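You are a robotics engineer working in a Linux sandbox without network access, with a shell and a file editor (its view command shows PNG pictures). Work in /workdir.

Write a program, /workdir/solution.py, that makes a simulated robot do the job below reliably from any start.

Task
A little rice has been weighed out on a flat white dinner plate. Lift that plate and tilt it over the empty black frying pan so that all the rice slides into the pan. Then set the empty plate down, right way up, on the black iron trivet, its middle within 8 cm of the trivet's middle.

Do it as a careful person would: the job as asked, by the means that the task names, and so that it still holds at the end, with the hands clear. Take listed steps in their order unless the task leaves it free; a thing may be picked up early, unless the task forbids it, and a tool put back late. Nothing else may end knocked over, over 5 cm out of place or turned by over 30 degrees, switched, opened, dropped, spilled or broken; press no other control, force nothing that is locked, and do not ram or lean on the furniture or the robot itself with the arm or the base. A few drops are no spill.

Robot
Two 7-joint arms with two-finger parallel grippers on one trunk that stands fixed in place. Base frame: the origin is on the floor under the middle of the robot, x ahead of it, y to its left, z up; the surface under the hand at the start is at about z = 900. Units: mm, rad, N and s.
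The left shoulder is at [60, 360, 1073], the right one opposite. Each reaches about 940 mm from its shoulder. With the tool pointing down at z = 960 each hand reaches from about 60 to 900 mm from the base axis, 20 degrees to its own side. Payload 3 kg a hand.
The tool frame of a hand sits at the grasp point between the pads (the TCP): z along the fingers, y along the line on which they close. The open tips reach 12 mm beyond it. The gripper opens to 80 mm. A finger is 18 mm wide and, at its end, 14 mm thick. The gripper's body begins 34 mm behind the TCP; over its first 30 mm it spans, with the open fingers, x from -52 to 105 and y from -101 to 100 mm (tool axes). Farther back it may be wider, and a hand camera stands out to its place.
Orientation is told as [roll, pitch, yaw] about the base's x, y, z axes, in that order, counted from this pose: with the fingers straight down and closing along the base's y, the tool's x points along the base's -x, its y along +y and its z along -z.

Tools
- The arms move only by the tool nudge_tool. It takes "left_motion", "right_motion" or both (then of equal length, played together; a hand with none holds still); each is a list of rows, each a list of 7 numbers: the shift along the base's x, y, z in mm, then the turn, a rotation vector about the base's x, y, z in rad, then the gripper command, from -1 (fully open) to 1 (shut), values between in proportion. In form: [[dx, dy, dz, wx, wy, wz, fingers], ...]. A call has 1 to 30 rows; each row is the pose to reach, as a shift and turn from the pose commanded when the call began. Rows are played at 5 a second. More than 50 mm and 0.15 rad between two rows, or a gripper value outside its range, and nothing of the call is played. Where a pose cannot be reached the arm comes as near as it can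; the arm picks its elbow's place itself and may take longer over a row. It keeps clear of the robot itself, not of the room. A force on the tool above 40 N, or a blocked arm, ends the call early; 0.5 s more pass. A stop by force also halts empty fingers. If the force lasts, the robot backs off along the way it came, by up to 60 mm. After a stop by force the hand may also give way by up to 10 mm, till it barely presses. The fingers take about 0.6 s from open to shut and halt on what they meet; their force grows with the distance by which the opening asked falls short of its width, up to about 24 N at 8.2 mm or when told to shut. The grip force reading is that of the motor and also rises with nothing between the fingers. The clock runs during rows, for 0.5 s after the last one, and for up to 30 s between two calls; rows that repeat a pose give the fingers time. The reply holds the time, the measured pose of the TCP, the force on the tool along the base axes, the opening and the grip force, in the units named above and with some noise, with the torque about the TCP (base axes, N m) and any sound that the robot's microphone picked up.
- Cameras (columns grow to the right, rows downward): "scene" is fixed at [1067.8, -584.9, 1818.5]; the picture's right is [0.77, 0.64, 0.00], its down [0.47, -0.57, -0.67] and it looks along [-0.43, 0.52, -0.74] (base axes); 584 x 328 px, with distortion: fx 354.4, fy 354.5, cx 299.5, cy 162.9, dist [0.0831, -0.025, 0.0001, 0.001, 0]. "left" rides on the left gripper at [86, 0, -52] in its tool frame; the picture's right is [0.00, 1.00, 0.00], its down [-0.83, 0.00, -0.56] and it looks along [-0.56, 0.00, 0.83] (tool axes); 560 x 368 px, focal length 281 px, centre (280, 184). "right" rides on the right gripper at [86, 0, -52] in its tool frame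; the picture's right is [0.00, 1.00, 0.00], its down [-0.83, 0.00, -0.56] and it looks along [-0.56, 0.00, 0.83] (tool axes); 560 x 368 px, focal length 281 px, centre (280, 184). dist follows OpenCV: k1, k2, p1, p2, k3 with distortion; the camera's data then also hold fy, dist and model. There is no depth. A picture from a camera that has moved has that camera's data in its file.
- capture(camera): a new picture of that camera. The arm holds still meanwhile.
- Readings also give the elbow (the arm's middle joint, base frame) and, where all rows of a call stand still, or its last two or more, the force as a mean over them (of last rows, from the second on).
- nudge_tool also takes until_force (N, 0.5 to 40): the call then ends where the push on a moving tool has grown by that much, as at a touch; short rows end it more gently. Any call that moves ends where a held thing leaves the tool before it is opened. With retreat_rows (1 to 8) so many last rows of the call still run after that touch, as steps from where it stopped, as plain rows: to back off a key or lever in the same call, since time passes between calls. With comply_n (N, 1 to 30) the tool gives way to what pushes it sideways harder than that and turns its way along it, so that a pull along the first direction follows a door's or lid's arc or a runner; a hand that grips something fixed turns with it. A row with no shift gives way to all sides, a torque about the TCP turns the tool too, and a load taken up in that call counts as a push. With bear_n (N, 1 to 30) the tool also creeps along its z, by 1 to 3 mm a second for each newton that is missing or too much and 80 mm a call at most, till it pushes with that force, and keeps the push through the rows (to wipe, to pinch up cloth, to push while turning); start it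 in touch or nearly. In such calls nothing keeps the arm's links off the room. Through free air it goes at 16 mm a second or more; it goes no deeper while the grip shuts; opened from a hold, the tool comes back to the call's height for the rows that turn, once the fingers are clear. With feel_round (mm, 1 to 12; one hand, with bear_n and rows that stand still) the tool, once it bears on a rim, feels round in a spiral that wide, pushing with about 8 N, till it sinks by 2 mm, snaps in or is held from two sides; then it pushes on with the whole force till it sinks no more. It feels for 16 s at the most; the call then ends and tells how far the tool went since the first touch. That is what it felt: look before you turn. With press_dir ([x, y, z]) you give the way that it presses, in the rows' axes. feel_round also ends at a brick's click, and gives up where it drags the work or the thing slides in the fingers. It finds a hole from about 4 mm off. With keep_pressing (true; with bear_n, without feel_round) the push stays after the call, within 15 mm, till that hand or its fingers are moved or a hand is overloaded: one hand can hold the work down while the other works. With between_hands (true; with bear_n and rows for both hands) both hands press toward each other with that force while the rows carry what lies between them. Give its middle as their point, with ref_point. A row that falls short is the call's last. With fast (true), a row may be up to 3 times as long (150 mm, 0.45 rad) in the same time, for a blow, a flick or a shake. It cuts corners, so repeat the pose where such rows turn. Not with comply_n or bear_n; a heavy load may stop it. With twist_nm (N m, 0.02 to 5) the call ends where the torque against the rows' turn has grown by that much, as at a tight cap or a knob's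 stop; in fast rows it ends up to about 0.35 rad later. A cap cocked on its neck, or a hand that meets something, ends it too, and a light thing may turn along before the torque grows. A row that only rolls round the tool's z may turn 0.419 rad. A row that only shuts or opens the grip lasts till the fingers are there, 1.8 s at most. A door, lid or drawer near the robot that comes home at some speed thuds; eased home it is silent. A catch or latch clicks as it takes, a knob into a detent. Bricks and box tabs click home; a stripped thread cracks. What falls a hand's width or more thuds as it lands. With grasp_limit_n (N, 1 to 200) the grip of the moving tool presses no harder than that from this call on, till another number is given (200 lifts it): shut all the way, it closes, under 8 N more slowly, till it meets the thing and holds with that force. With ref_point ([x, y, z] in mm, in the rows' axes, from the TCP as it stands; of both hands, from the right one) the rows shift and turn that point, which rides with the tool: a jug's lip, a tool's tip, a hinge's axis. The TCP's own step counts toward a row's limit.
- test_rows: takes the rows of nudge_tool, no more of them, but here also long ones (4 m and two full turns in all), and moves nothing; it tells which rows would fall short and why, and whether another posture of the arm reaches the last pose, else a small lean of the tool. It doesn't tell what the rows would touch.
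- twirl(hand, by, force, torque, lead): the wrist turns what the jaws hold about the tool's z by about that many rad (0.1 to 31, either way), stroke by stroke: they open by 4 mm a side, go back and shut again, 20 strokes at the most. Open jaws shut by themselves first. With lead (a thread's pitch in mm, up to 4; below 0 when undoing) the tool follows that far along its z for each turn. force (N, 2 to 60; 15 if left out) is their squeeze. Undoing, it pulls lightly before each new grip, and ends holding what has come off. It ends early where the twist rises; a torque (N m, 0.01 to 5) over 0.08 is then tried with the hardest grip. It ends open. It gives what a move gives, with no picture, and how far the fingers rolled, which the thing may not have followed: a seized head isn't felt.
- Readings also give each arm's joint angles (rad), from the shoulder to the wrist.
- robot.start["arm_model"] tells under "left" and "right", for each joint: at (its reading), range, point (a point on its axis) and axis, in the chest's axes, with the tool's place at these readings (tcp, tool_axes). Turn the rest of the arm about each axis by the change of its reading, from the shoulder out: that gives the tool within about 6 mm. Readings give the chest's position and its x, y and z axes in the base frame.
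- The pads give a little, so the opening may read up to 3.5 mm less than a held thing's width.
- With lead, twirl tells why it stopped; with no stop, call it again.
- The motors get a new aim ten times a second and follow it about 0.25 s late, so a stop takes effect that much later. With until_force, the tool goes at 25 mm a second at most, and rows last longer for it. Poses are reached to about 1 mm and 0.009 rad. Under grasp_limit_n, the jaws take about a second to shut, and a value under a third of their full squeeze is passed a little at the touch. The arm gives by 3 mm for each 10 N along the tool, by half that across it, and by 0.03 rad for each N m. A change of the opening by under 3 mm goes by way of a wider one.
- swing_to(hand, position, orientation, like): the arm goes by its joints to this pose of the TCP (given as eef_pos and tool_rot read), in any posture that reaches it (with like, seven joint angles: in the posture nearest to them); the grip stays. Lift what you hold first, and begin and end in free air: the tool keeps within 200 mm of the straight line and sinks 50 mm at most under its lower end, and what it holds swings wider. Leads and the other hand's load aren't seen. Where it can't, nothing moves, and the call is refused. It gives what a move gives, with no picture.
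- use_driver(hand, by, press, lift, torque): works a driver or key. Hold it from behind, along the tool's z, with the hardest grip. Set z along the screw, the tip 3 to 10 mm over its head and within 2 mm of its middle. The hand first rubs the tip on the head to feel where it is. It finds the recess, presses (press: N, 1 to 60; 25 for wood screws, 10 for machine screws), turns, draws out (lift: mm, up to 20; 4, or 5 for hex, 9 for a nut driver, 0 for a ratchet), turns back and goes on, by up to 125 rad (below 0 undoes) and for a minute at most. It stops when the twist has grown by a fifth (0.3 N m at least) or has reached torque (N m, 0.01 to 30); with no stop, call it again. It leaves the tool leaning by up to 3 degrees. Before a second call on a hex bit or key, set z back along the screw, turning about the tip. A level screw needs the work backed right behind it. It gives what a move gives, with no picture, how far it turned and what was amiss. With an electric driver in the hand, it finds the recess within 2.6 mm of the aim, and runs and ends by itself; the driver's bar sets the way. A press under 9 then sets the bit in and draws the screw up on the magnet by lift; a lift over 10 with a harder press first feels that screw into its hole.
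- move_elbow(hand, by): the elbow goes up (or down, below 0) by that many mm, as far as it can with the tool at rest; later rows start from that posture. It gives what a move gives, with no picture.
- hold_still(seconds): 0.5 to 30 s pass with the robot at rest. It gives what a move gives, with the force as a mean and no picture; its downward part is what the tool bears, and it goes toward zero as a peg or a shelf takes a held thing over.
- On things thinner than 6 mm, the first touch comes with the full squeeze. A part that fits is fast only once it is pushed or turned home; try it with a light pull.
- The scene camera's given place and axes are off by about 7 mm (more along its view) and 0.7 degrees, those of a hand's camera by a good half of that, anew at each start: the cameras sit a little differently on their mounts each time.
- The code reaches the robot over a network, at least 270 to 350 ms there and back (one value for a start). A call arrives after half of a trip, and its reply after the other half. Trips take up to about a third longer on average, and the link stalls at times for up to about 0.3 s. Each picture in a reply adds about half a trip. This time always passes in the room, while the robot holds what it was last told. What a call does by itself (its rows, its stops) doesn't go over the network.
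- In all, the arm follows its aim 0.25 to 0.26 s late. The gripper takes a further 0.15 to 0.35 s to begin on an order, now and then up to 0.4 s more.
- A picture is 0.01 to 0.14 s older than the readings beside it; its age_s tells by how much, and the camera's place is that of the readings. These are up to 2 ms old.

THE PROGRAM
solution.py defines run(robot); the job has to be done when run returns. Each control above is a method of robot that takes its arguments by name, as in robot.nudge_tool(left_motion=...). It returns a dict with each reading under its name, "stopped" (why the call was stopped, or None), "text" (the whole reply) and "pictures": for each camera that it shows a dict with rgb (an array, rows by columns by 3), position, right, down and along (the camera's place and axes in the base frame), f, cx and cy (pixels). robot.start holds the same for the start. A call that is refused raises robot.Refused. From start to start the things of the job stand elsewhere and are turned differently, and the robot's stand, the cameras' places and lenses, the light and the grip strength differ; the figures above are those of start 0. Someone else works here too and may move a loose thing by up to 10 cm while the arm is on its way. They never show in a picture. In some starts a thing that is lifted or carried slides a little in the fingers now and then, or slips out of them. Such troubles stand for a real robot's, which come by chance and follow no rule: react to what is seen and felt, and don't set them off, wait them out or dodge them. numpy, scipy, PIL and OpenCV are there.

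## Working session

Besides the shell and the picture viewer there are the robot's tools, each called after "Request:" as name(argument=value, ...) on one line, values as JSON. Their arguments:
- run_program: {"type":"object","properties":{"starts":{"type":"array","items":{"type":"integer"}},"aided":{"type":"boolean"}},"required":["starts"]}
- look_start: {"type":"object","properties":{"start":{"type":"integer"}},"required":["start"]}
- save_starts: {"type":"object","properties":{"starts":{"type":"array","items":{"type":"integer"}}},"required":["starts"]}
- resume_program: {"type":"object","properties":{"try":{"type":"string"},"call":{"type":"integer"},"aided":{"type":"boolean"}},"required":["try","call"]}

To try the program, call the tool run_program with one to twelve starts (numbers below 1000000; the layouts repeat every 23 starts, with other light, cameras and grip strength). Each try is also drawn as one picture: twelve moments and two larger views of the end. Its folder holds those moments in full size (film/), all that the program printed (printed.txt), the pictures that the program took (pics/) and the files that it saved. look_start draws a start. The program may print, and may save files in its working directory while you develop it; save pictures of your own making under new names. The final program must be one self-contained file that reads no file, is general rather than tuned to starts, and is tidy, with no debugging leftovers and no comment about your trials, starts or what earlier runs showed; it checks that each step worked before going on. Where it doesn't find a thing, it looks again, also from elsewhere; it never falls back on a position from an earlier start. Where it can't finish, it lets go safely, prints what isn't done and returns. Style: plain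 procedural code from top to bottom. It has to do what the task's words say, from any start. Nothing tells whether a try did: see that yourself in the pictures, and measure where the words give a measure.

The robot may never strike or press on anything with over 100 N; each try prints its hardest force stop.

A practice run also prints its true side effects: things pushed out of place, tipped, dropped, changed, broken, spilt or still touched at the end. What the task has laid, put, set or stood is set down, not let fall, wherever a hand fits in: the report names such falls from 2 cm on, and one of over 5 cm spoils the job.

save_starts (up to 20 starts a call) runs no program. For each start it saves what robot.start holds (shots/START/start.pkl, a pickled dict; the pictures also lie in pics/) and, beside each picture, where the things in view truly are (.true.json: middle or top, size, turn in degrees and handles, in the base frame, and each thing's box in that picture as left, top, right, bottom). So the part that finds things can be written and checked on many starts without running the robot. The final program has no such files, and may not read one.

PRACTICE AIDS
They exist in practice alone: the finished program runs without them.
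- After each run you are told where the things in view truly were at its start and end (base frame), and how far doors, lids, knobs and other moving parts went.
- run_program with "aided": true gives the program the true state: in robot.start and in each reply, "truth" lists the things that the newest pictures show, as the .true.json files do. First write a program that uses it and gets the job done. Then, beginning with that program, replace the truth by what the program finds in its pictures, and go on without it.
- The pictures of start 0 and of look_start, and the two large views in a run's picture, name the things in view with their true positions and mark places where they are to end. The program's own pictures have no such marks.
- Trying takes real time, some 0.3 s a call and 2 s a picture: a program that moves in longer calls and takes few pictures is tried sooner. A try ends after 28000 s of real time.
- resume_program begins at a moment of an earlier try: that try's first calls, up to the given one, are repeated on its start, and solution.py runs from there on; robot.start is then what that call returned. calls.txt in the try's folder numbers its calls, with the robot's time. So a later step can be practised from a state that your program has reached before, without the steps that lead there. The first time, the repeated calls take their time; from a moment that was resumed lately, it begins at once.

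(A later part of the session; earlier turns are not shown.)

Request:
run_program(starts=[16,17,5,7,19], aided=true)

```text
start 16: the program ran to its end; ended at 91 s after 48 calls; force stops 0; side effects: none; picture: runs/017_start16/film.png
truly, at the start (base frame, mm): dinner plate middle [734.0, 115.0, 930.0], turned -135.0 degrees; frying pan middle [614.0, -246.0, 943.0], turned -45.0 degrees; trivet top [973.0, 331.0, 918.0], turned 55.0 degrees
truly, at the end (base frame, mm): dinner plate middle [961.0, 335.0, 930.0], turned -136.0 degrees; frying pan middle [614.0, -246.0, 943.0], turned -45.0 degrees; trivet top [973.0, 331.0, 918.0], turned 55.0 degrees; trivet middle [973.0, 331.0, 909.0], turned 55.0 degrees; kitchen scale middle [721.0, 127.0, 909.0], turned -135.0 degrees; kitchen scale tare button middle [622.0, 149.0, 919.0], slid to -0.0 (shut 0.0, open 2.0)
truly, parts that move: kitchen scale tare button slides from 0 (shut) to 2 (open) mm: -0 at the start, -0 to -0 on the way, -0 at the end; left crockery cupboard door turns from 0 (shut) to 108 (open) degrees: 0 at the start, 0 to 0 on the way, 0 at the end
pour 100; rice False; Done.

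start 17: the program ran to its end; ended at 69 s after 45 calls; force stops 0; side effects: spilled 4 ml or g; something was spilt; picture: runs/017_start17/film.png
truly, at the start (base frame, mm): dinner plate middle [699.0, 79.0, 930.0], turned -135.0 degrees; frying pan middle [578.0, -281.0, 943.0], turned -45.0 degrees; trivet top [924.0, 275.0, 918.0], turned -30.0 degrees; chilli middle [820.0, -141.0, 939.0], turned 25.0 degrees; kitchen scale middle [686.0, 92.0, 909.0], turned -135.0 degrees; kitchen scale tare button middle [586.0, 114.0, 919.0], slid to -0.0 (shut 0.0, open 2.0)
truly, at the end (base frame, mm): dinner plate middle [590.0, -3.0, 925.0], turned 170.0 degrees; frying pan middle [577.0, -293.0, 945.0], turned -43.0 degrees; trivet top [924.0, 275.0, 918.0], turned -30.0 degrees; kitchen scale middle [686.0, 92.0, 909.0], turned -135.0 degrees
truly, parts that move: kitchen scale tare button slides from 0 (shut) to 2 (open) mm: -0 at the start, -0 to -0 on the way, -0 at the end; left crockery cupboard door turns from 0 (shut) to 108 (open) degrees: 0 at the start, 0 to 0 on the way, 0 at the end
pour 104; MOVED frying pan [ -3.1 -11.2   0. ]
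Not done: pouring the rice and setting the plate on the trivet, because the plate is not seen standing on the scale.

start 5: the program ran to its end; ended at 125 s after 59 calls; force stops 0; side effects: none; picture: runs/017_start5/film.png
truly, at the start (base frame, mm): dinner plate middle [588.0, 150.0, 930.0], turned -90.0 degrees; frying pan middle [739.0, -327.0, 943.0], turned -6.0 degrees; trivet top [532.0, 426.0, 918.0], turned -102.0 degrees; trivet middle [532.0, 426.0, 909.0], turned -102.0 degrees
truly, at the end (base frame, mm): dinner plate middle [530.0, 433.0, 930.0], turned -60.0 degrees; frying pan middle [739.0, -327.0, 943.0], turned -6.0 degrees; trivet top [532.0, 426.0, 918.0], turned -102.0 degrees; kitchen scale tare button middle [484.0, 95.0, 919.0], slid to -0.0 (shut 0.0, open 2.0); kitchen scale middle [570.0, 150.0, 909.0], turned -90.0 degrees
truly, parts that move: kitchen scale tare button slides from 0 (shut) to 2 (open) mm: -0 at the start, -0 to -0 on the way, -0 at the end; left crockery cupboard door turns from 0 (shut) to 108 (open) degrees: 0 at the start, 0 to 0 on the way, 0 at the end
pour 104; rice True; rice True; Not done: some rice seems to cling to the plate still.

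start 7: the program ran to its end; ended at 96 s after 52 calls; force stops 0; side effects: none; picture: runs/017_start7/film.png
truly, at the start (base frame, mm): dinner plate middle [699.0, 79.0, 930.0], turned -135.0 degrees; frying pan middle [390.0, -280.0, 943.0], turned 143.0 degrees; trivet top [896.0, 312.0, 918.0], turned 116.0 degrees; kitchen scale tare button middle [586.0, 114.0, 919.0], slid to -0.0 (shut 0.0, open 2.0); chilli middle [820.0, -141.0, 939.0], turned 25.0 degrees; kitchen scale middle [686.0, 92.0, 909.0], turned -135.0 degrees
truly, at the end (base frame, mm): dinner plate middle [909.0, 299.0, 930.0], turned -135.0 degrees; frying pan middle [390.0, -280.0, 943.0], turned 143.0 degrees; trivet top [896.0, 312.0, 918.0], turned 116.0 degrees; trivet middle [896.0, 312.0, 909.0], turned 116.0 degrees; kitchen scale middle [686.0, 92.0, 909.0], turned -135.0 degrees
truly, parts that move: kitchen scale tare button slides from 0 (shut) to 2 (open) mm: -0 at the start, -0 to -0 on the way, -0 at the end; left crockery cupboard door turns from 0 (shut) to 108 (open) degrees: 0 at the start, 0 to 0 on the way, 0 at the end
pour 90; rice False; Done.

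start 19: the program ran to its end; ended at 107 s after 51 calls; force stops 0; side effects: none; picture: runs/017_start19/film.png
truly, at the start (base frame, mm): dinner plate middle [663.0, 115.0, 930.0], turned -135.0 degrees; frying pan middle [543.0, -246.0, 943.0], turned -45.0 degrees; trivet top [858.0, 366.0, 918.0], turned 97.0 degrees; kitchen scale tare button middle [551.0, 149.0, 919.0], slid to -0.0 (shut 0.0, open 2.0); chilli middle [785.0, -106.0, 939.0], turned 25.0 degrees; kitchen scale middle [651.0, 127.0, 909.0], turned -135.0 degrees
truly, at the end (base frame, mm): dinner plate middle [862.0, 369.0, 930.0], turned -135.0 degrees; frying pan middle [543.0, -246.0, 943.0], turned -45.0 degrees; trivet top [858.0, 366.0, 918.0], turned 97.0 degrees; trivet middle [858.0, 366.0, 909.0], turned 97.0 degrees; kitchen scale middle [651.0, 127.0, 909.0], turned -135.0 degrees
truly, parts that move: kitchen scale tare button slides from 0 (shut) to 2 (open) mm: -0 at the start, -0 to -0 on the way, -0 at the end; left crockery cupboard door turns from 0 (shut) to 108 (open) degrees: 0 at the start, 0 to 0 on the way, 0 at the end; top pan unit pan drawer slides from 0 (shut) to 475 (open) mm: 0 at the start, 0 to 0 on the way, 0 at the end
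pour 104; pour 104; rice False; Done.
```

```bash
cd /workdir && cut -c1-230 runs/017_start17/log.txt | tail -42; echo; grep -v "find " runs/017_start16/log.txt | cut -c1-200; ls runs/017_start17 runs/017_start17/pics
```

```text
      find plate_map ['006_left'] (array([702.9,  76.3]), '006_left') err[ 3.9 -2.7]
      edge (np.float64(-45.3), np.float64(140.0))
      find plate_map ['004_right'] (array([699.9,  82.3]), '004_right') err[0.9 3.3]
      find plate_map ['005_scene'] (array([681.9,  88.3]), '005_scene') err[-17.1   9.3]
  7 approach_plate   t 16.6 [589. 188. 952.] pit  12 Fz -0.9 T-0.02 w15.9 f  0 | tilt  0 dist 156.4 side -2
      find plate_map ['008_right'] (array([699.9,  82.3]), '008_right') err[0.9 3.3]
      find plate_map ['009_scene'] (array([684.9,  88.3]), '009_scene') err[-14.1   9.3]
 10 draw_plate_out   t 20.2 [619. 158. 942.] pit  12 Fz  1.3 T-0.01 w16.0 f  0 | tilt  0 dist 112.7 side -2
 11 draw_plate_out   t 21.9 [619. 158. 942.] pit  12 Fz  0.6 T-0.03 w 3.1 f 25 | tilt  1 dist 112.6 side -2
 12 draw_plate_out   t 24.6 [600. 220. 942.] pit  12 Fz  0.6 T-0.05 w 3.1 f 25 | tilt  1 dist 112.5 side -2
 13 grip_deep        t 26.4 [600. 220. 943.] pit  12 Fz  0.4 T 0.01 w18.0 f  0 | tilt  0 dist 112.9 side -1
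 14 grip_deep        t 27.9 [601. 219. 935.] pit   3 Fz  0.0 T 0.04 w18.0 f  0 | tilt  0 dist 110.9 side -1
 15 grip_deep        t 30.1 [610. 210. 934.] pit   3 Fz  0.5 T-0.01 w18.0 f  0 | tilt  0 dist 101.0 side  0 stopped in row 6 (left hand): the force on the tool changed by as much as was asked; the commanded pose now li
 16 grip_deep        t 31.9 [610. 211. 933.] pit   4 Fz -0.1 T-0.54 w 7.5 f 25 | tilt  4 dist 101.2 side -0
 17 take_plate       t 34.6 [610. 210. 973.] pit  -3 Fz -5.9 T-0.69 w 9.2 f 25 | tilt  5 dist 107.6 side -1
 18 take_plate       t 37.2 [ 608.  210. 1097.] pit  -5 Fz -6.0 T-0.61 w 9.4 f 24 | tilt 42 dist 133.8 side -2
      test: left hand would fall short: row 5, 6 (row 5: the arm is stretched; short by 12.0 mm and 0.035 rad; no clear posture reaches the last pose from here; it does wit
 21 go_over_pan      t 41.5 [ 598.   75. 1100.] pit  -6 Fz -0.7 T-0.59 w 0.0 f 20 | tilt 26 dist 176.2 side -6 stopped in row 14 (left hand): the held thing left the tool; the commanded pose is now the measured one
MOVED frying pan [ -3.1 -11.2   0. ]
 22 withdraw         t 43.4 [ 597.   76. 1100.] pit  -6 Fz -1.7 T-0.23 w18.0 f  0 | tilt 26 dist 177.5 side -8
 23 withdraw         t 45.7 [ 605.  124. 1098.] pit  -6 Fz  0.0 T-0.00 w18.0 f  0 | tilt 10 dist 214.7 side -8
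 25 withdraw         t 48.1 [ 608.  138. 1198.] pit  -6 Fz  0.4 T 0.00 w18.0 f  0 | tilt 10 dist 308.1 side -7
 26 approach_plate   t 52.4 [ 480.  211. 1191.] pit  45 Fz -0.2 T 0.03 w79.9 f  0 | tilt 10 dist 358.4 side 71
      find plate_map ['029_left'] None 
      standing None 
      find plate_map ['027_right', '028_scene', '029_left'] (array([585., -12.]), '028_scene') err[-5. -9.]
 30 approach_plate   t 56.7 [ 385.   59. 1191.] pit  45 Fz -0.3 T 0.03 w79.9 f  0 | tilt 10 dist 341.1 side-103
      find plate_map ['033_left'] (array([585., -12.]), '033_left') err[-5. -9.]
      standing None 
      find plate_map ['031_right', '032_scene', '033_left'] (array([585., -12.]), '032_scene') err[-5. -9.]
 34 approach_plate   t 60.3 [ 385.   59. 1191.] pit  45 Fz -0.8 T-0.02 w79.9 f  0 | tilt 10 dist 341.1 side-103
      find plate_map ['037_left'] (array([585., -12.]), '037_left') err[-5. -9.]
      standing None 
      find plate_map ['035_right', '036_scene', '037_left'] (array([585., -12.]), '036_scene') err[-5. -9.]
 38 approach_plate   t 63.7 [ 385.   59. 1191.] pit  45 Fz  0.1 T-0.01 w79.9 f  0 | tilt 10 dist 341.1 side-103
      find plate_map ['041_left'] (array([585., -12.]), '041_left') err[-5. -9.]
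      standing None 
      find plate_map ['039_right', '040_scene', '041_left'] (array([585., -12.]), '040_scene') err[-5. -9.]
 42 approach_plate   t 67.2 [ 385.   59. 1191.] pit  45 Fz  0.0 T-0.00 w79.9 f  0 | tilt 10 dist 341.1 side-103
      find plate_map ['045_left'] (array([585., -12.]), '045_left') err[-5. -9.]
      standing None 
      find plate_map ['043_right', '044_scene', '045_left'] (array([585., -12.]), '044_scene') err[-5. -9.]

      edge (np.float64(-45.6), np.float64(137.0))
  1 swing            t  6.5 [ 505. -456. 1343.] pit  90 Fz  0.2 T 0.02 w80.0 f  0 | tilt  0 dist 741.0 side-469
      joints [ 0.9 -0.4 -0.9  1.6 -0.1  1.7 -1.4]
  2 swing            t  9.6 [ 538.  181. 1190.] pit  45 Fz -0.5 T-0.01 w79.8 f  0 | tilt  0 dist 332.1 side-95
      joints [-1.2 -1.2  1.   2.4  1.6  1.5  0.2]
  3 approach_plate   t 11.0 [ 538.  181. 1190.] pit  45 Fz -0.1 T-0.00 w79.8 f  0 | tilt  0 dist 332.1 side-95
      standing [732.2 112.8   0. ] err[-1.8 -2.2]
      edge (np.float64(-44.7), np.float64(140.0))
  7 approach_plate   t 17.0 [623. 226. 952.] pit  12 Fz  0.2 T-0.01 w16.3 f  0 | tilt  0 dist 159.0 side -2
 10 draw_plate_out   t 20.4 [653. 195. 943.] pit  12 Fz  0.2 T 0.03 w16.3 f  0 | tilt  0 dist 114.9 side -2
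 11 draw_plate_out   t 22.2 [652. 195. 942.] pit  12 Fz -0.1 T-0.02 w 2.6 f 30 | tilt  1 dist 115.6 side -2
 12 draw_plate_out   t 24.8 [632. 256. 941.] pit  12 Fz -0.9 T-0.01 w 2.6 f 30 | tilt  1 dist 115.4 side -1
 13 grip_deep        t 26.6 [632. 257. 942.] pit  12 Fz -0.7 T 0.02 w17.5 f  0 | tilt  0 dist 115.6 side -1
 14 grip_deep        t 28.0 [634. 256. 934.] pit   3 Fz -0.4 T-0.01 w17.5 f  0 | tilt  0 dist 113.3 side  0
 15 grip_deep        t 30.0 [644. 245. 933.] pit   3 Fz  0.2 T-0.01 w17.5 f  0 | tilt  0 dist  98.9 side -0
 16 grip_deep        t 31.7 [645. 244. 932.] pit   4 Fz  0.0 T-0.48 w 8.2 f 30 | tilt  4 dist 100.1 side  0
 17 take_plate       t 34.3 [645. 244. 972.] pit  -3 Fz -5.0 T-0.62 w 8.3 f 30 | tilt 11 dist 100.1 side -0
 18 take_plate       t 36.9 [ 645.  243. 1097.] pit  -6 Fz -5.4 T-0.63 w 7.3 f 30 | tilt 14 dist 100.9 side -0
      test: left hand would fall short: row 5, 6 (row 5: the arm is stretched; short by 25.0 mm and 0.07 rad; no clear posture reaches the last pose from here; it does with
      test: left hand would fall short: row 5 (row 5: the arm is stretched; short by 7.0 mm and 0.017 rad; another posture of the arm reaches the last pose)
 22 go_over_pan      t 41.5 [ 594.   96. 1100.] pit  -6 Fz -6.8 T-0.67 w 6.1 f 30 | tilt 12 dist 104.7 side  0
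 24 pour_rice        t 46.0 [ 577.   23. 1119.] pit  45 Fz -5.6 T-0.50 w 3.8 f 30 | tilt 37 dist 107.6 side -0
 25 pour_rice        t 51.6 [ 544. -132. 1178.] pit 100 Fz -4.6 T 0.03 w 3.1 f 30 | tilt 88 dist 109.8 side  0
 26 pour_rice        t 54.4 [ 544. -133. 1178.] pit 100 Fz -5.8 T 0.04 w 2.4 f 30 | tilt 87 dist 114.3 side  0
 27 pour_rice        t 58.8 [ 584.   52. 1156.] pit  25 Fz -6.8 T-0.62 w 3.8 f 30 | tilt 22 dist 115.0 side -0
      RICE False
 31 set_on_trivet    t 64.1 [ 677.  211. 1160.] pit  25 Fz -6.6 T-0.62 w 4.9 f 30 | tilt 23 dist 115.1 side -0
      LANDING -46 edge -140
 33 set_on_trivet    t 67.9 [ 922.  374. 1149.] pit  25 Fz -7.2 T-0.65 w 5.8 f 30 | tilt 26 dist 114.5 side -0
 37 land_plate       t 72.1 [ 894.  403. 1018.] pit   5 Fz -5.9 T-0.68 w 6.1 f 30 | tilt  8 dist 114.5 side -0
 38 land_plate       t 75.9 [881. 417. 948.] pit   7 Fz -4.3 T-0.50 w 4.3 f 30 | tilt  3 dist 115.3 side  1
 39 land_plate       t 78.1 [880. 418. 939.] pit   7 Fz -2.8 T-0.59 w 2.9 f 30 | tilt  0 dist 115.5 side -0 stopped in row 7 (left hand): the force on the tool changed by as much as was asked; the com
 40 land_plate       t 79.2 [881. 417. 939.] pit   7 Fz -3.8 T-0.59 w 3.0 f 30 | tilt  0 dist 115.2 side  0
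 41 land_plate       t 80.7 [881. 417. 939.] pit   8 Fz -2.0 T-0.52 w 2.8 f 30 | tilt  0 dist 115.2 side  0 stopped in row 3 (left hand): the force on the tool changed by as much as was asked; the com
 42 land_plate       t 81.9 [881. 417. 939.] pit   8 Fz -2.4 T-0.54 w 2.8 f 30 | tilt  0 dist 115.2 side  0
 43 withdraw         t 83.4 [881. 418. 939.] pit   8 Fz  0.3 T-0.02 w17.9 f  0 | tilt  0 dist 115.3 side  1
 44 withdraw         t 85.6 [846. 452. 948.] pit   8 Fz  0.2 T-0.01 w17.9 f  0 | tilt  0 dist 165.3 side -0
 46 withdraw         t 87.9 [ 836.  463. 1049.] pit   8 Fz -0.2 T-0.01 w17.9 f  0 | tilt  0 dist 214.7 side -0
 47 plate_on_trivet  t 90.7 [ 774.  397. 1190.] pit  45 Fz -0.4 T 0.01 w79.9 f  0 | tilt  0 dist 326.6 side-91
      standing [958.8 333.5   0. ] err[-2.2 -1.5]
runs/017_start17:
calls.txt
film
film.png
log.txt
pics
printed.txt
solution.py

runs/017_start17/pics:
000_left.json
000_left.png
000_right.json
000_right.png
000_scene.json
000_scene.png
005_right.json
005_right.png
006_scene.json
006_scene.png
007_left.json
007_left.png
010_right.json
010_right.png
011_scene.json
011_scene.png
034_right.json
034_right.png
035_scene.json
035_scene.png
036_left.json
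036_left.png
038_right.json
038_right.png
039_scene.json
039_scene.png
040_left.json
040_left.png
042_right.json
042_right.png
043_scene.json
043_scene.png
044_left.json
044_left.png
046_right.json
046_right.png
047_scene.json
047_scene.png
048_left.json
048_left.png
050_right.json
050_right.png
051_scene.json
051_scene.png
052_left.json
052_left.png
```

View /workdir/runs/017_start17/film.png

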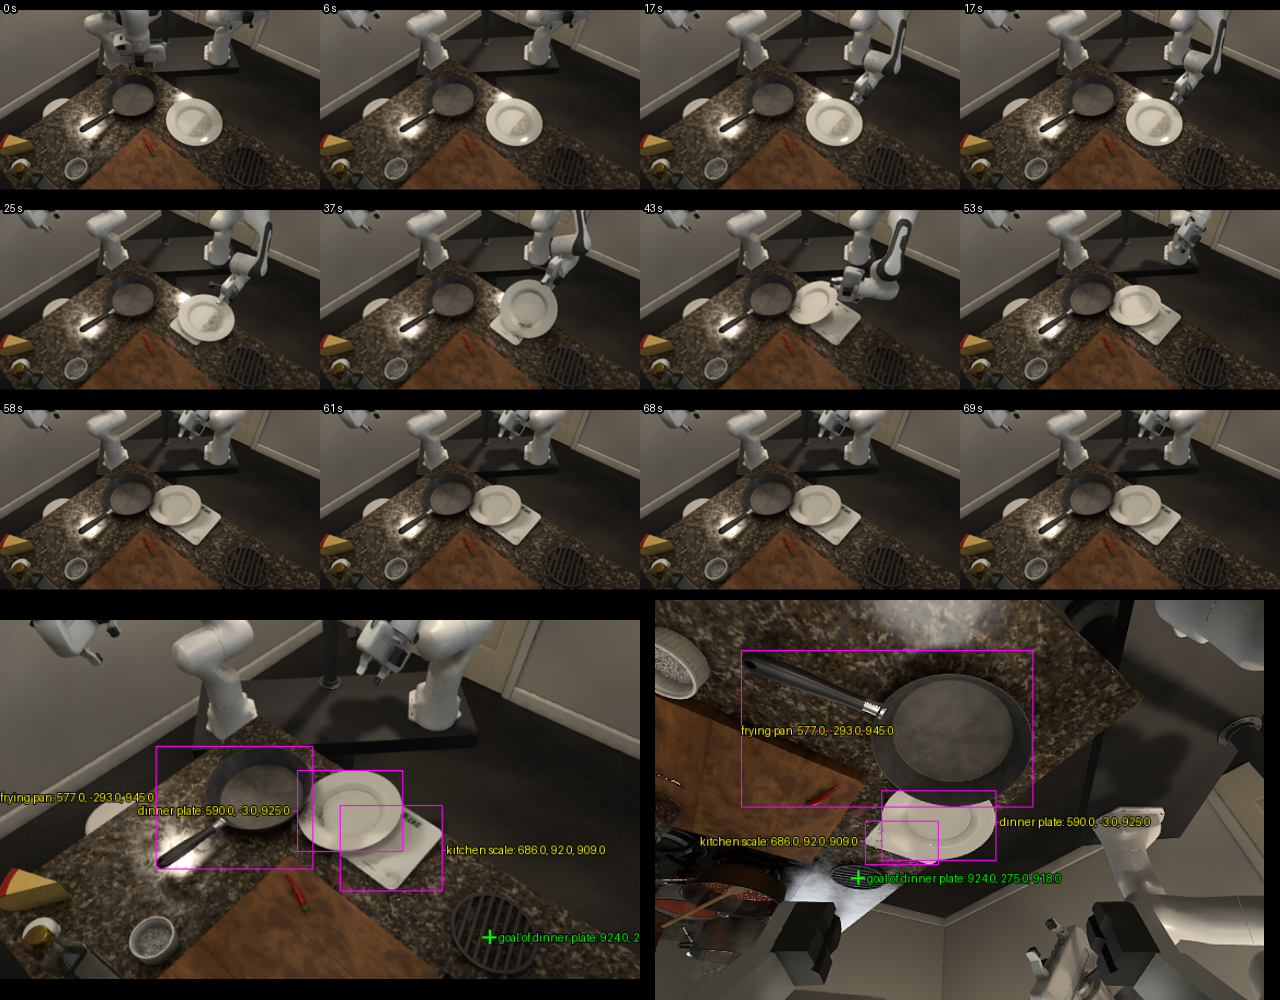

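```bash
cd /workdir && for d in runs/01[2-7]_*; do [ -f $d/log.txt ] || continue; echo "== $d"; grep -E "^ *[0-9]+ " $d/log.txt | awk '{print}' | grep -vE "f  0" | sed -n '3,9p' | sed -E 's/\[[^]]*\]//' | cut -c1-110; done 2>&1 | head -220
```

```text
== runs/013_start1
== runs/013_start10
== runs/013_start11
== runs/013_start12
== runs/013_start6
== runs/013_start7
== runs/013_start8
== runs/013_start9
== runs/014_start13
 16 take_plate       t 30.8  pit   4 Fz  1.0 T-0.47 w 9.5 f 20 | tilt  0 dist 100.6 side  7
 17 take_plate       t 33.6  pit  -3 Fz -5.8 T-0.66 w10.7 f 20 | tilt 11 dist 108.5 side  6
 18 take_plate       t 36.4  pit  -6 Fz -6.7 T-0.65 w11.8 f 20 | tilt  9 dist 108.5 side  6
 20 go_over_pan      t 41.5  pit  -6 Fz -5.9 T-0.68 w11.7 f 20 | tilt 10 dist 108.6 side  6
 23 go_over_pan      t 44.2  pit  -6 Fz -6.0 T-0.65 w11.7 f 20 | tilt 10 dist 108.5 side  6
 25 pour_rice        t 48.9  pit  45 Fz -6.7 T-0.41 w 8.4 f 20 | tilt 53 dist 109.5 side  7
 26 pour_rice        t 54.9  pit 104 Fz -6.7 T 0.08 w 3.2 f 20 | tilt 91 dist 110.9 side  5
== runs/014_start14
 16 take_plate       t 31.9  pit   4 Fz  0.0 T-0.52 w 8.0 f 33 | tilt  5 dist 100.3 side  1
 17 take_plate       t 34.7  pit  -3 Fz -6.3 T-0.65 w 8.0 f 33 | tilt 11 dist 100.1 side  1
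 18 take_plate       t 37.6  pit  -6 Fz -5.6 T-0.59 w 8.0 f 33 | tilt 14 dist 100.5 side  1
 20 go_over_pan      t 42.9  pit  -6 Fz -7.5 T-0.64 w 5.4 f 33 | tilt  9 dist 106.9 side -0
 22 pour_rice        t 47.7  pit  45 Fz -7.3 T-0.51 w 3.6 f 33 | tilt 37 dist 108.0 side -0
 23 pour_rice        t 53.8  pit 104 Fz -5.4 T 0.08 w 3.0 f 33 | tilt 92 dist 107.5 side -0
 24 pour_rice        t 56.3  pit 104 Fz -6.2 T 0.08 w 2.9 f 33 | tilt 91 dist 109.0 side -0
== runs/015_start15
 16 take_plate       t 32.7  pit   4 Fz  0.9 T-0.46 w 9.8 f 22 | tilt  2 dist  99.2 side  2
 17 take_plate       t 36.3  pit  -3 Fz -5.4 T-0.66 w10.1 f 22 | tilt  8 dist 107.1 side  1
 18 take_plate       t 39.1  pit  -6 Fz -6.2 T-0.66 w10.6 f 22 | tilt  5 dist 106.9 side  1
 20 go_over_pan      t 44.2  pit  -6 Fz -6.9 T-0.65 w11.0 f 22 | tilt  6 dist 107.4 side  1
 22 pour_rice        t 49.0  pit  45 Fz -6.1 T-0.41 w 7.5 f 22 | tilt 49 dist 108.6 side  1
 23 pour_rice        t 55.1  pit 104 Fz -6.7 T 0.10 w 3.3 f 22 | tilt 91 dist 109.0 side  1
 24 pour_rice        t 57.6  pit 104 Fz -7.1 T 0.12 w 3.2 f 22 | tilt 91 dist 110.7 side  2
== runs/015_start16
 16 take_plate       t 30.8  pit   4 Fz  0.2 T-0.46 w 7.6 f 31 | tilt  4 dist 101.0 side -2
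 17 take_plate       t 33.6  pit  -3 Fz -4.9 T-0.59 w 7.6 f 30 | tilt 11 dist 100.8 side -2
 18 take_plate       t 36.4  pit  -6 Fz -0.8 T-0.01 w 0.0 f 23 | tilt  0 dist 203.5 side -1 stopped in row 10 
== runs/015_start17
 16 take_plate       t 32.7  pit   4 Fz -0.2 T-0.55 w 8.5 f 25 | tilt  4 dist 100.3 side -1
 17 take_plate       t 35.6  pit  -3 Fz -6.4 T-0.69 w 9.3 f 25 | tilt  4 dist 106.7 side -1
 18 take_plate       t 38.0  pit  -6 Fz -0.9 T-0.01 w 0.0 f 20 | tilt  0 dist 203.0 side  1 stopped in row 8 (
== runs/015_start18
 22 take_plate       t 35.4  pit   4 Fz -0.2 T-0.50 w 8.4 f 32 | tilt  5 dist 100.3 side -4
 23 take_plate       t 38.2  pit  -3 Fz -5.7 T-0.60 w 8.1 f 32 | tilt 11 dist 100.2 side -4
 24 take_plate       t 41.1  pit  -6 Fz -7.6 T-0.62 w 8.2 f 32 | tilt 14 dist 100.1 side -4
 26 go_over_pan      t 46.1  pit  -6 Fz -6.8 T-0.62 w 8.2 f 32 | tilt 14 dist  99.8 side -4
 29 go_over_pan      t 49.1  pit  -6 Fz -5.8 T-0.65 w 8.2 f 33 | tilt 14 dist  99.8 side -4
 31 pour_rice        t 53.8  pit  45 Fz -5.8 T-0.48 w 8.3 f 32 | tilt 36 dist 100.2 side -4
 32 pour_rice        t 60.0  pit 104 Fz -6.0 T-0.05 w 5.6 f 32 | tilt 80 dist 100.4 side -4
== runs/015_start19
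== runs/015_start20
 26 take_plate       t 49.0  pit   4 Fz -0.4 T-0.59 w 8.1 f 28 | tilt  3 dist 100.7 side -6
 27 take_plate       t 51.9  pit  -3 Fz -5.3 T-0.63 w 8.2 f 28 | tilt 10 dist 100.3 side -5
 28 take_plate       t 54.8  pit  -6 Fz -6.2 T-0.63 w 8.2 f 28 | tilt 13 dist 101.3 side -6
 33 go_over_pan      t 61.3  pit  -6 Fz -6.0 T-0.63 w 8.2 f 28 | tilt 13 dist 100.9 side -6
 35 pour_rice        t 66.2  pit  45 Fz -6.4 T-0.46 w 7.8 f 28 | tilt 37 dist 101.3 side -5
 36 pour_rice        t 71.7  pit  96 Fz -5.8 T-0.08 w 5.2 f 28 | tilt 77 dist 103.3 side  2
 37 pour_rice        t 74.6  pit  96 Fz -7.0 T-0.08 w 5.1 f 28 | tilt 77 dist 103.4 side  2
== runs/015_start21
 16 take_plate       t 33.1  pit   4 Fz -0.1 T-0.57 w 8.3 f 26 | tilt  4 dist 100.4 side -2
 17 take_plate       t 35.9  pit  -3 Fz -6.0 T-0.66 w 9.3 f 26 | tilt  4 dist 107.2 side -2
 18 take_plate       t 38.7  pit  -6 Fz -6.3 T-0.65 w 9.4 f 26 | tilt  2 dist 107.0 side -1
 20 go_over_pan      t 43.8  pit  -6 Fz -6.1 T-0.70 w 9.8 f 26 | tilt  3 dist 106.9 side -2
 22 pour_rice        t 48.5  pit  45 Fz -6.1 T-0.43 w 5.2 f 26 | tilt 42 dist 107.9 side -2
 23 pour_rice        t 54.7  pit 104 Fz -4.9 T 0.10 w 3.0 f 26 | tilt 91 dist 110.3 side -1
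 24 pour_rice        t 57.1  pit 104 Fz -6.2 T 0.05 w 3.0 f 26 | tilt 91 dist 112.5 side -1
== runs/015_start22
== runs/015_start28
 16 take_plate       t 29.1  pit   4 Fz  0.1 T-0.78 w 1.6 f 44 | tilt  3 dist 127.5 side -3
 17 take_plate       t 31.9  pit  -3 Fz -6.8 T-0.75 w 1.6 f 44 | tilt 11 dist 127.0 side -4
 18 take_plate       t 34.5  pit  -6 Fz -6.7 T-0.82 w 1.6 f 44 | tilt 13 dist 127.1 side -4
 20 go_over_pan      t 39.6  pit  -6 Fz -6.5 T-0.83 w 1.6 f 44 | tilt 14 dist 127.0 side -3
 25 go_over_pan      t 43.4  pit  -6 Fz -5.7 T-0.77 w 1.6 f 44 | tilt 14 dist 127.4 side -4
 29 pour_rice        t 49.1  pit  45 Fz -6.2 T-0.58 w 1.5 f 44 | tilt 37 dist 127.0 side -3
 30 pour_rice        t 55.4  pit 104 Fz -5.7 T 0.08 w 1.5 f 44 | tilt 92 dist 127.1 side -4
== runs/015_start30
 26 take_plate       t 44.9  pit   4 Fz -0.1 T-0.54 w 7.2 f 45 | tilt  5 dist 102.0 side -2
 27 take_plate       t 47.6  pit  -3 Fz -6.2 T-0.62 w 7.1 f 45 | tilt 12 dist 101.6 side -2
 28 take_plate       t 50.4  pit  -6 Fz -6.6 T-0.62 w 7.1 f 45 | tilt 15 dist 102.1 side -2
 34 go_over_pan      t 56.0  pit  -6 Fz -6.6 T-0.64 w 7.1 f 45 | tilt 15 dist 102.0 side -2
 41 go_over_pan      t 60.0  pit  -6 Fz -6.4 T-0.57 w 7.1 f 45 | tilt 15 dist 101.9 side -2
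 43 pour_rice        t 64.6  pit  45 Fz -5.3 T-0.51 w 7.4 f 45 | tilt 36 dist 101.6 side -2
 44 pour_rice        t 69.6  pit  90 Fz -5.7 T-0.17 w 5.2 f 45 | tilt 69 dist 101.8 side -5
== runs/016_start1
 16 grip_deep        t 33.0  pit   4 Fz  0.4 T-0.45 w 9.5 f 23 | tilt  2 dist  99.2 side  2
 17 take_plate       t 35.6  pit  -3 Fz -6.0 T-0.63 w10.1 f 23 | tilt  7 dist 106.9 side  2
 18 take_plate       t 38.3  pit  -6 Fz -5.5 T-0.66 w10.4 f 23 | tilt  5 dist 107.2 side  2
 21 go_over_pan      t 43.7  pit  -6 Fz -5.8 T-0.71 w11.0 f 23 | tilt  6 dist 107.7 side  3
 23 pour_rice        t 48.4  pit  45 Fz -7.1 T-0.37 w 8.9 f 23 | tilt 52 dist 108.4 side  2
 24 pour_rice        t 54.2  pit 104 Fz -6.3 T 0.07 w 2.8 f 23 | tilt 91 dist 113.2 side  2
 25 pour_rice        t 56.8  pit 104 Fz -6.0 T 0.11 w 2.9 f 23 | tilt 91 dist 115.3 side  2
== runs/016_start16
== runs/016_start19
== runs/016_start28
 16 grip_deep        t 32.8  pit   4 Fz -0.2 T-0.60 w 7.3 f 44 | tilt  5 dist 100.9 side -4
 17 take_plate       t 35.4  pit  -3 Fz -7.5 T-0.64 w 7.3 f 44 | tilt 12 dist 101.1 side -4
 18 take_plate       t 38.0  pit  -6 Fz -5.6 T-0.63 w 7.0 f 44 | tilt 15 dist 101.4 side  2
 20 go_over_pan      t 43.1  pit  -6 Fz -6.2 T-0.64 w 7.0 f 44 | tilt 16 dist 101.5 side  3
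 25 go_over_pan      t 46.8  pit  -6 Fz -6.9 T-0.60 w 6.8 f 45 | tilt 16 dist 101.6 side  3
 29 pour_rice        t 52.4  pit  45 Fz -6.0 T-0.48 w 6.8 f 44 | tilt 35 dist 101.5 side  3
 30 pour_rice        t 58.2  pit 104 Fz -5.8 T-0.07 w 5.2 f 45 | tilt 83 dist 101.7 side  3
== runs/016_start30
 16 grip_deep        t 31.4  pit   4 Fz  0.8 T-0.54 w 7.3 f 45 | tilt  5 dist 101.2 side -5
 17 take_plate       t 34.0  pit  -3 Fz -6.0 T-0.62 w 7.3 f 45 | tilt 12 dist 101.4 side -5
 18 take_plate       t 36.6  pit  -6 Fz -6.3 T-0.62 w 7.3 f 44 | tilt 15 dist 101.0 side -5
 24 go_over_pan      t 42.2  pit  -6 Fz -6.4 T-0.62 w 7.2 f 45 | tilt 15 dist 101.4 side -5
 31 go_over_pan      t 46.1  pit  -6 Fz -6.4 T-0.61 w 7.2 f 45 | tilt 15 dist 101.1 side -5
 33 pour_rice        t 50.6  pit  45 Fz -5.8 T-0.48 w 6.9 f 45 | tilt 35 dist 102.0 side -4
 34 pour_rice        t 56.1  pit  90 Fz -5.5 T-0.17 w 5.2 f 45 | tilt 69 dist 101.9 side -5
== runs/016_start7
== runs/017_start16
 16 grip_deep        t 31.7  pit   4 Fz  0.0 T-0.48 w 8.2 f 30 | tilt  4 dist 100.1 side  0
 17 take_plate       t 34.3  pit  -3 Fz -5.0 T-0.62 w 8.3 f 30 | tilt 11 dist 100.1 side -0
 18 take_plate       t 36.9  pit  -6 Fz -5.4 T-0.63 w 7.3 f 30 | tilt 14 dist 100.9 side -0
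 22 go_over_pan      t 41.5  pit  -6 Fz -6.8 T-0.67 w 6.1 f 30 | tilt 12 dist 104.7 side  0
 24 pour_rice        t 46.0  pit  45 Fz -5.6 T-0.50 w 3.8 f 30 | tilt 37 dist 107.6 side -0
 25 pour_rice        t 51.6  pit 100 Fz -4.6 T 0.03 w 3.1 f 30 | tilt 88 dist 109.8 side  0
 26 pour_rice        t 54.4  pit 100 Fz -5.8 T 0.04 w 2.4 f 30 | tilt 87 dist 114.3 side  0
== runs/017_start17
 16 grip_deep        t 31.9  pit   4 Fz -0.1 T-0.54 w 7.5 f 25 | tilt  4 dist 101.2 side -0
 17 take_plate       t 34.6  pit  -3 Fz -5.9 T-0.69 w 9.2 f 25 | tilt  5 dist 107.6 side -1
 18 take_plate       t 37.2  pit  -5 Fz -6.0 T-0.61 w 9.4 f 24 | tilt 42 dist 133.8 side -2
 21 go_over_pan      t 41.5  pit  -6 Fz -0.7 T-0.59 w 0.0 f 20 | tilt 26 dist 176.2 side -6 stopped in row 14 
== runs/017_start19
 16 grip_deep        t 34.1  pit   4 Fz -0.3 T-0.64 w 6.3 f 39 | tilt  7 dist 101.5 side  1
 17 take_plate       t 36.8  pit  -3 Fz -6.0 T-0.62 w 6.3 f 39 | tilt 14 dist 101.7 side  1
 18 take_plate       t 40.4  pit  -6 Fz -5.9 T-0.62 w 6.4 f 39 | tilt 17 dist 101.9 side  1
 20 go_over_pan      t 45.4  pit  -6 Fz -6.7 T-0.62 w 6.9 f 39 | tilt 16 dist 101.8 side  1
 23 go_over_pan      t 48.4  pit  -6 Fz -6.0 T-0.65 w 6.9 f 39 | tilt 16 dist 101.7 side  2
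 25 pour_rice        t 53.1  pit  45 Fz -6.7 T-0.49 w 6.9 f 39 | tilt 35 dist 102.1 side  2
 26 pour_rice        t 59.4  pit 104 Fz -6.4 T-0.05 w 5.0 f 39 | tilt 83 dist 101.1 side  2
== runs/017_start5
 16 grip_deep        t 33.2  pit   4 Fz -0.1 T-0.62 w 8.5 f 27 | tilt  4 dist 100.0 side -0
 17 take_plate       t 35.8  pit  -3 Fz -6.5 T-0.62 w 9.0 f 27 | tilt  9 dist 100.3 side -1
 18 take_plate       t 38.5  pit  -6 Fz -6.4 T-0.61 w 9.1 f 26 | tilt 11 dist 100.6 side  0
 20 go_over_pan      t 42.8  pit  -6 Fz -6.6 T-0.65 w 9.5 f 27 | tilt 11 dist 100.3 side -1
 24 pour_rice        t 49.3  pit  45 Fz -5.8 T-0.48 w 8.1 f 27 | tilt 37 dist 100.7 side -1
 25 pour_rice        t 55.4  pit 104 Fz -6.1 T 0.02 w 5.5 f 27 | tilt 82 dist 100.8 side -1
 26 pour_rice        t 58.2  pit 104 Fz -6.3 T-0.01 w 5.1 f 27 | tilt 84 dist 102.3 side -0
== runs/017_start7
 16 grip_deep        t 32.1  pit   4 Fz  0.6 T-0.53 w 8.2 f 25 | tilt  3 dist 101.4 side -0
 17 take_plate       t 34.7  pit  -3 Fz -6.4 T-0.69 w10.1 f 24 | tilt  8 dist 108.1 side  1
 18 take_plate       t 37.4  pit  -6 Fz -5.7 T-0.71 w10.1 f 24 | tilt  5 dist 107.9 side  0
 24 go_over_pan      t 42.8  pit  -6 Fz -5.6 T-0.65 w13.7 f 23 | tilt 14 dist 109.7 side -3
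 26 pour_rice        t 47.3  pit  45 Fz -5.4 T-0.47 w 5.5 f 24 | tilt 43 dist 109.6 side -2
 27 pour_rice        t 52.2  pit  90 Fz -5.0 T-0.06 w 3.2 f 24 | tilt 81 dist 110.2 side -1
 28 pour_rice        t 55.1  pit  90 Fz -6.0 T-0.08 w 2.8 f 24 | tilt 81 dist 112.9 side -2
```

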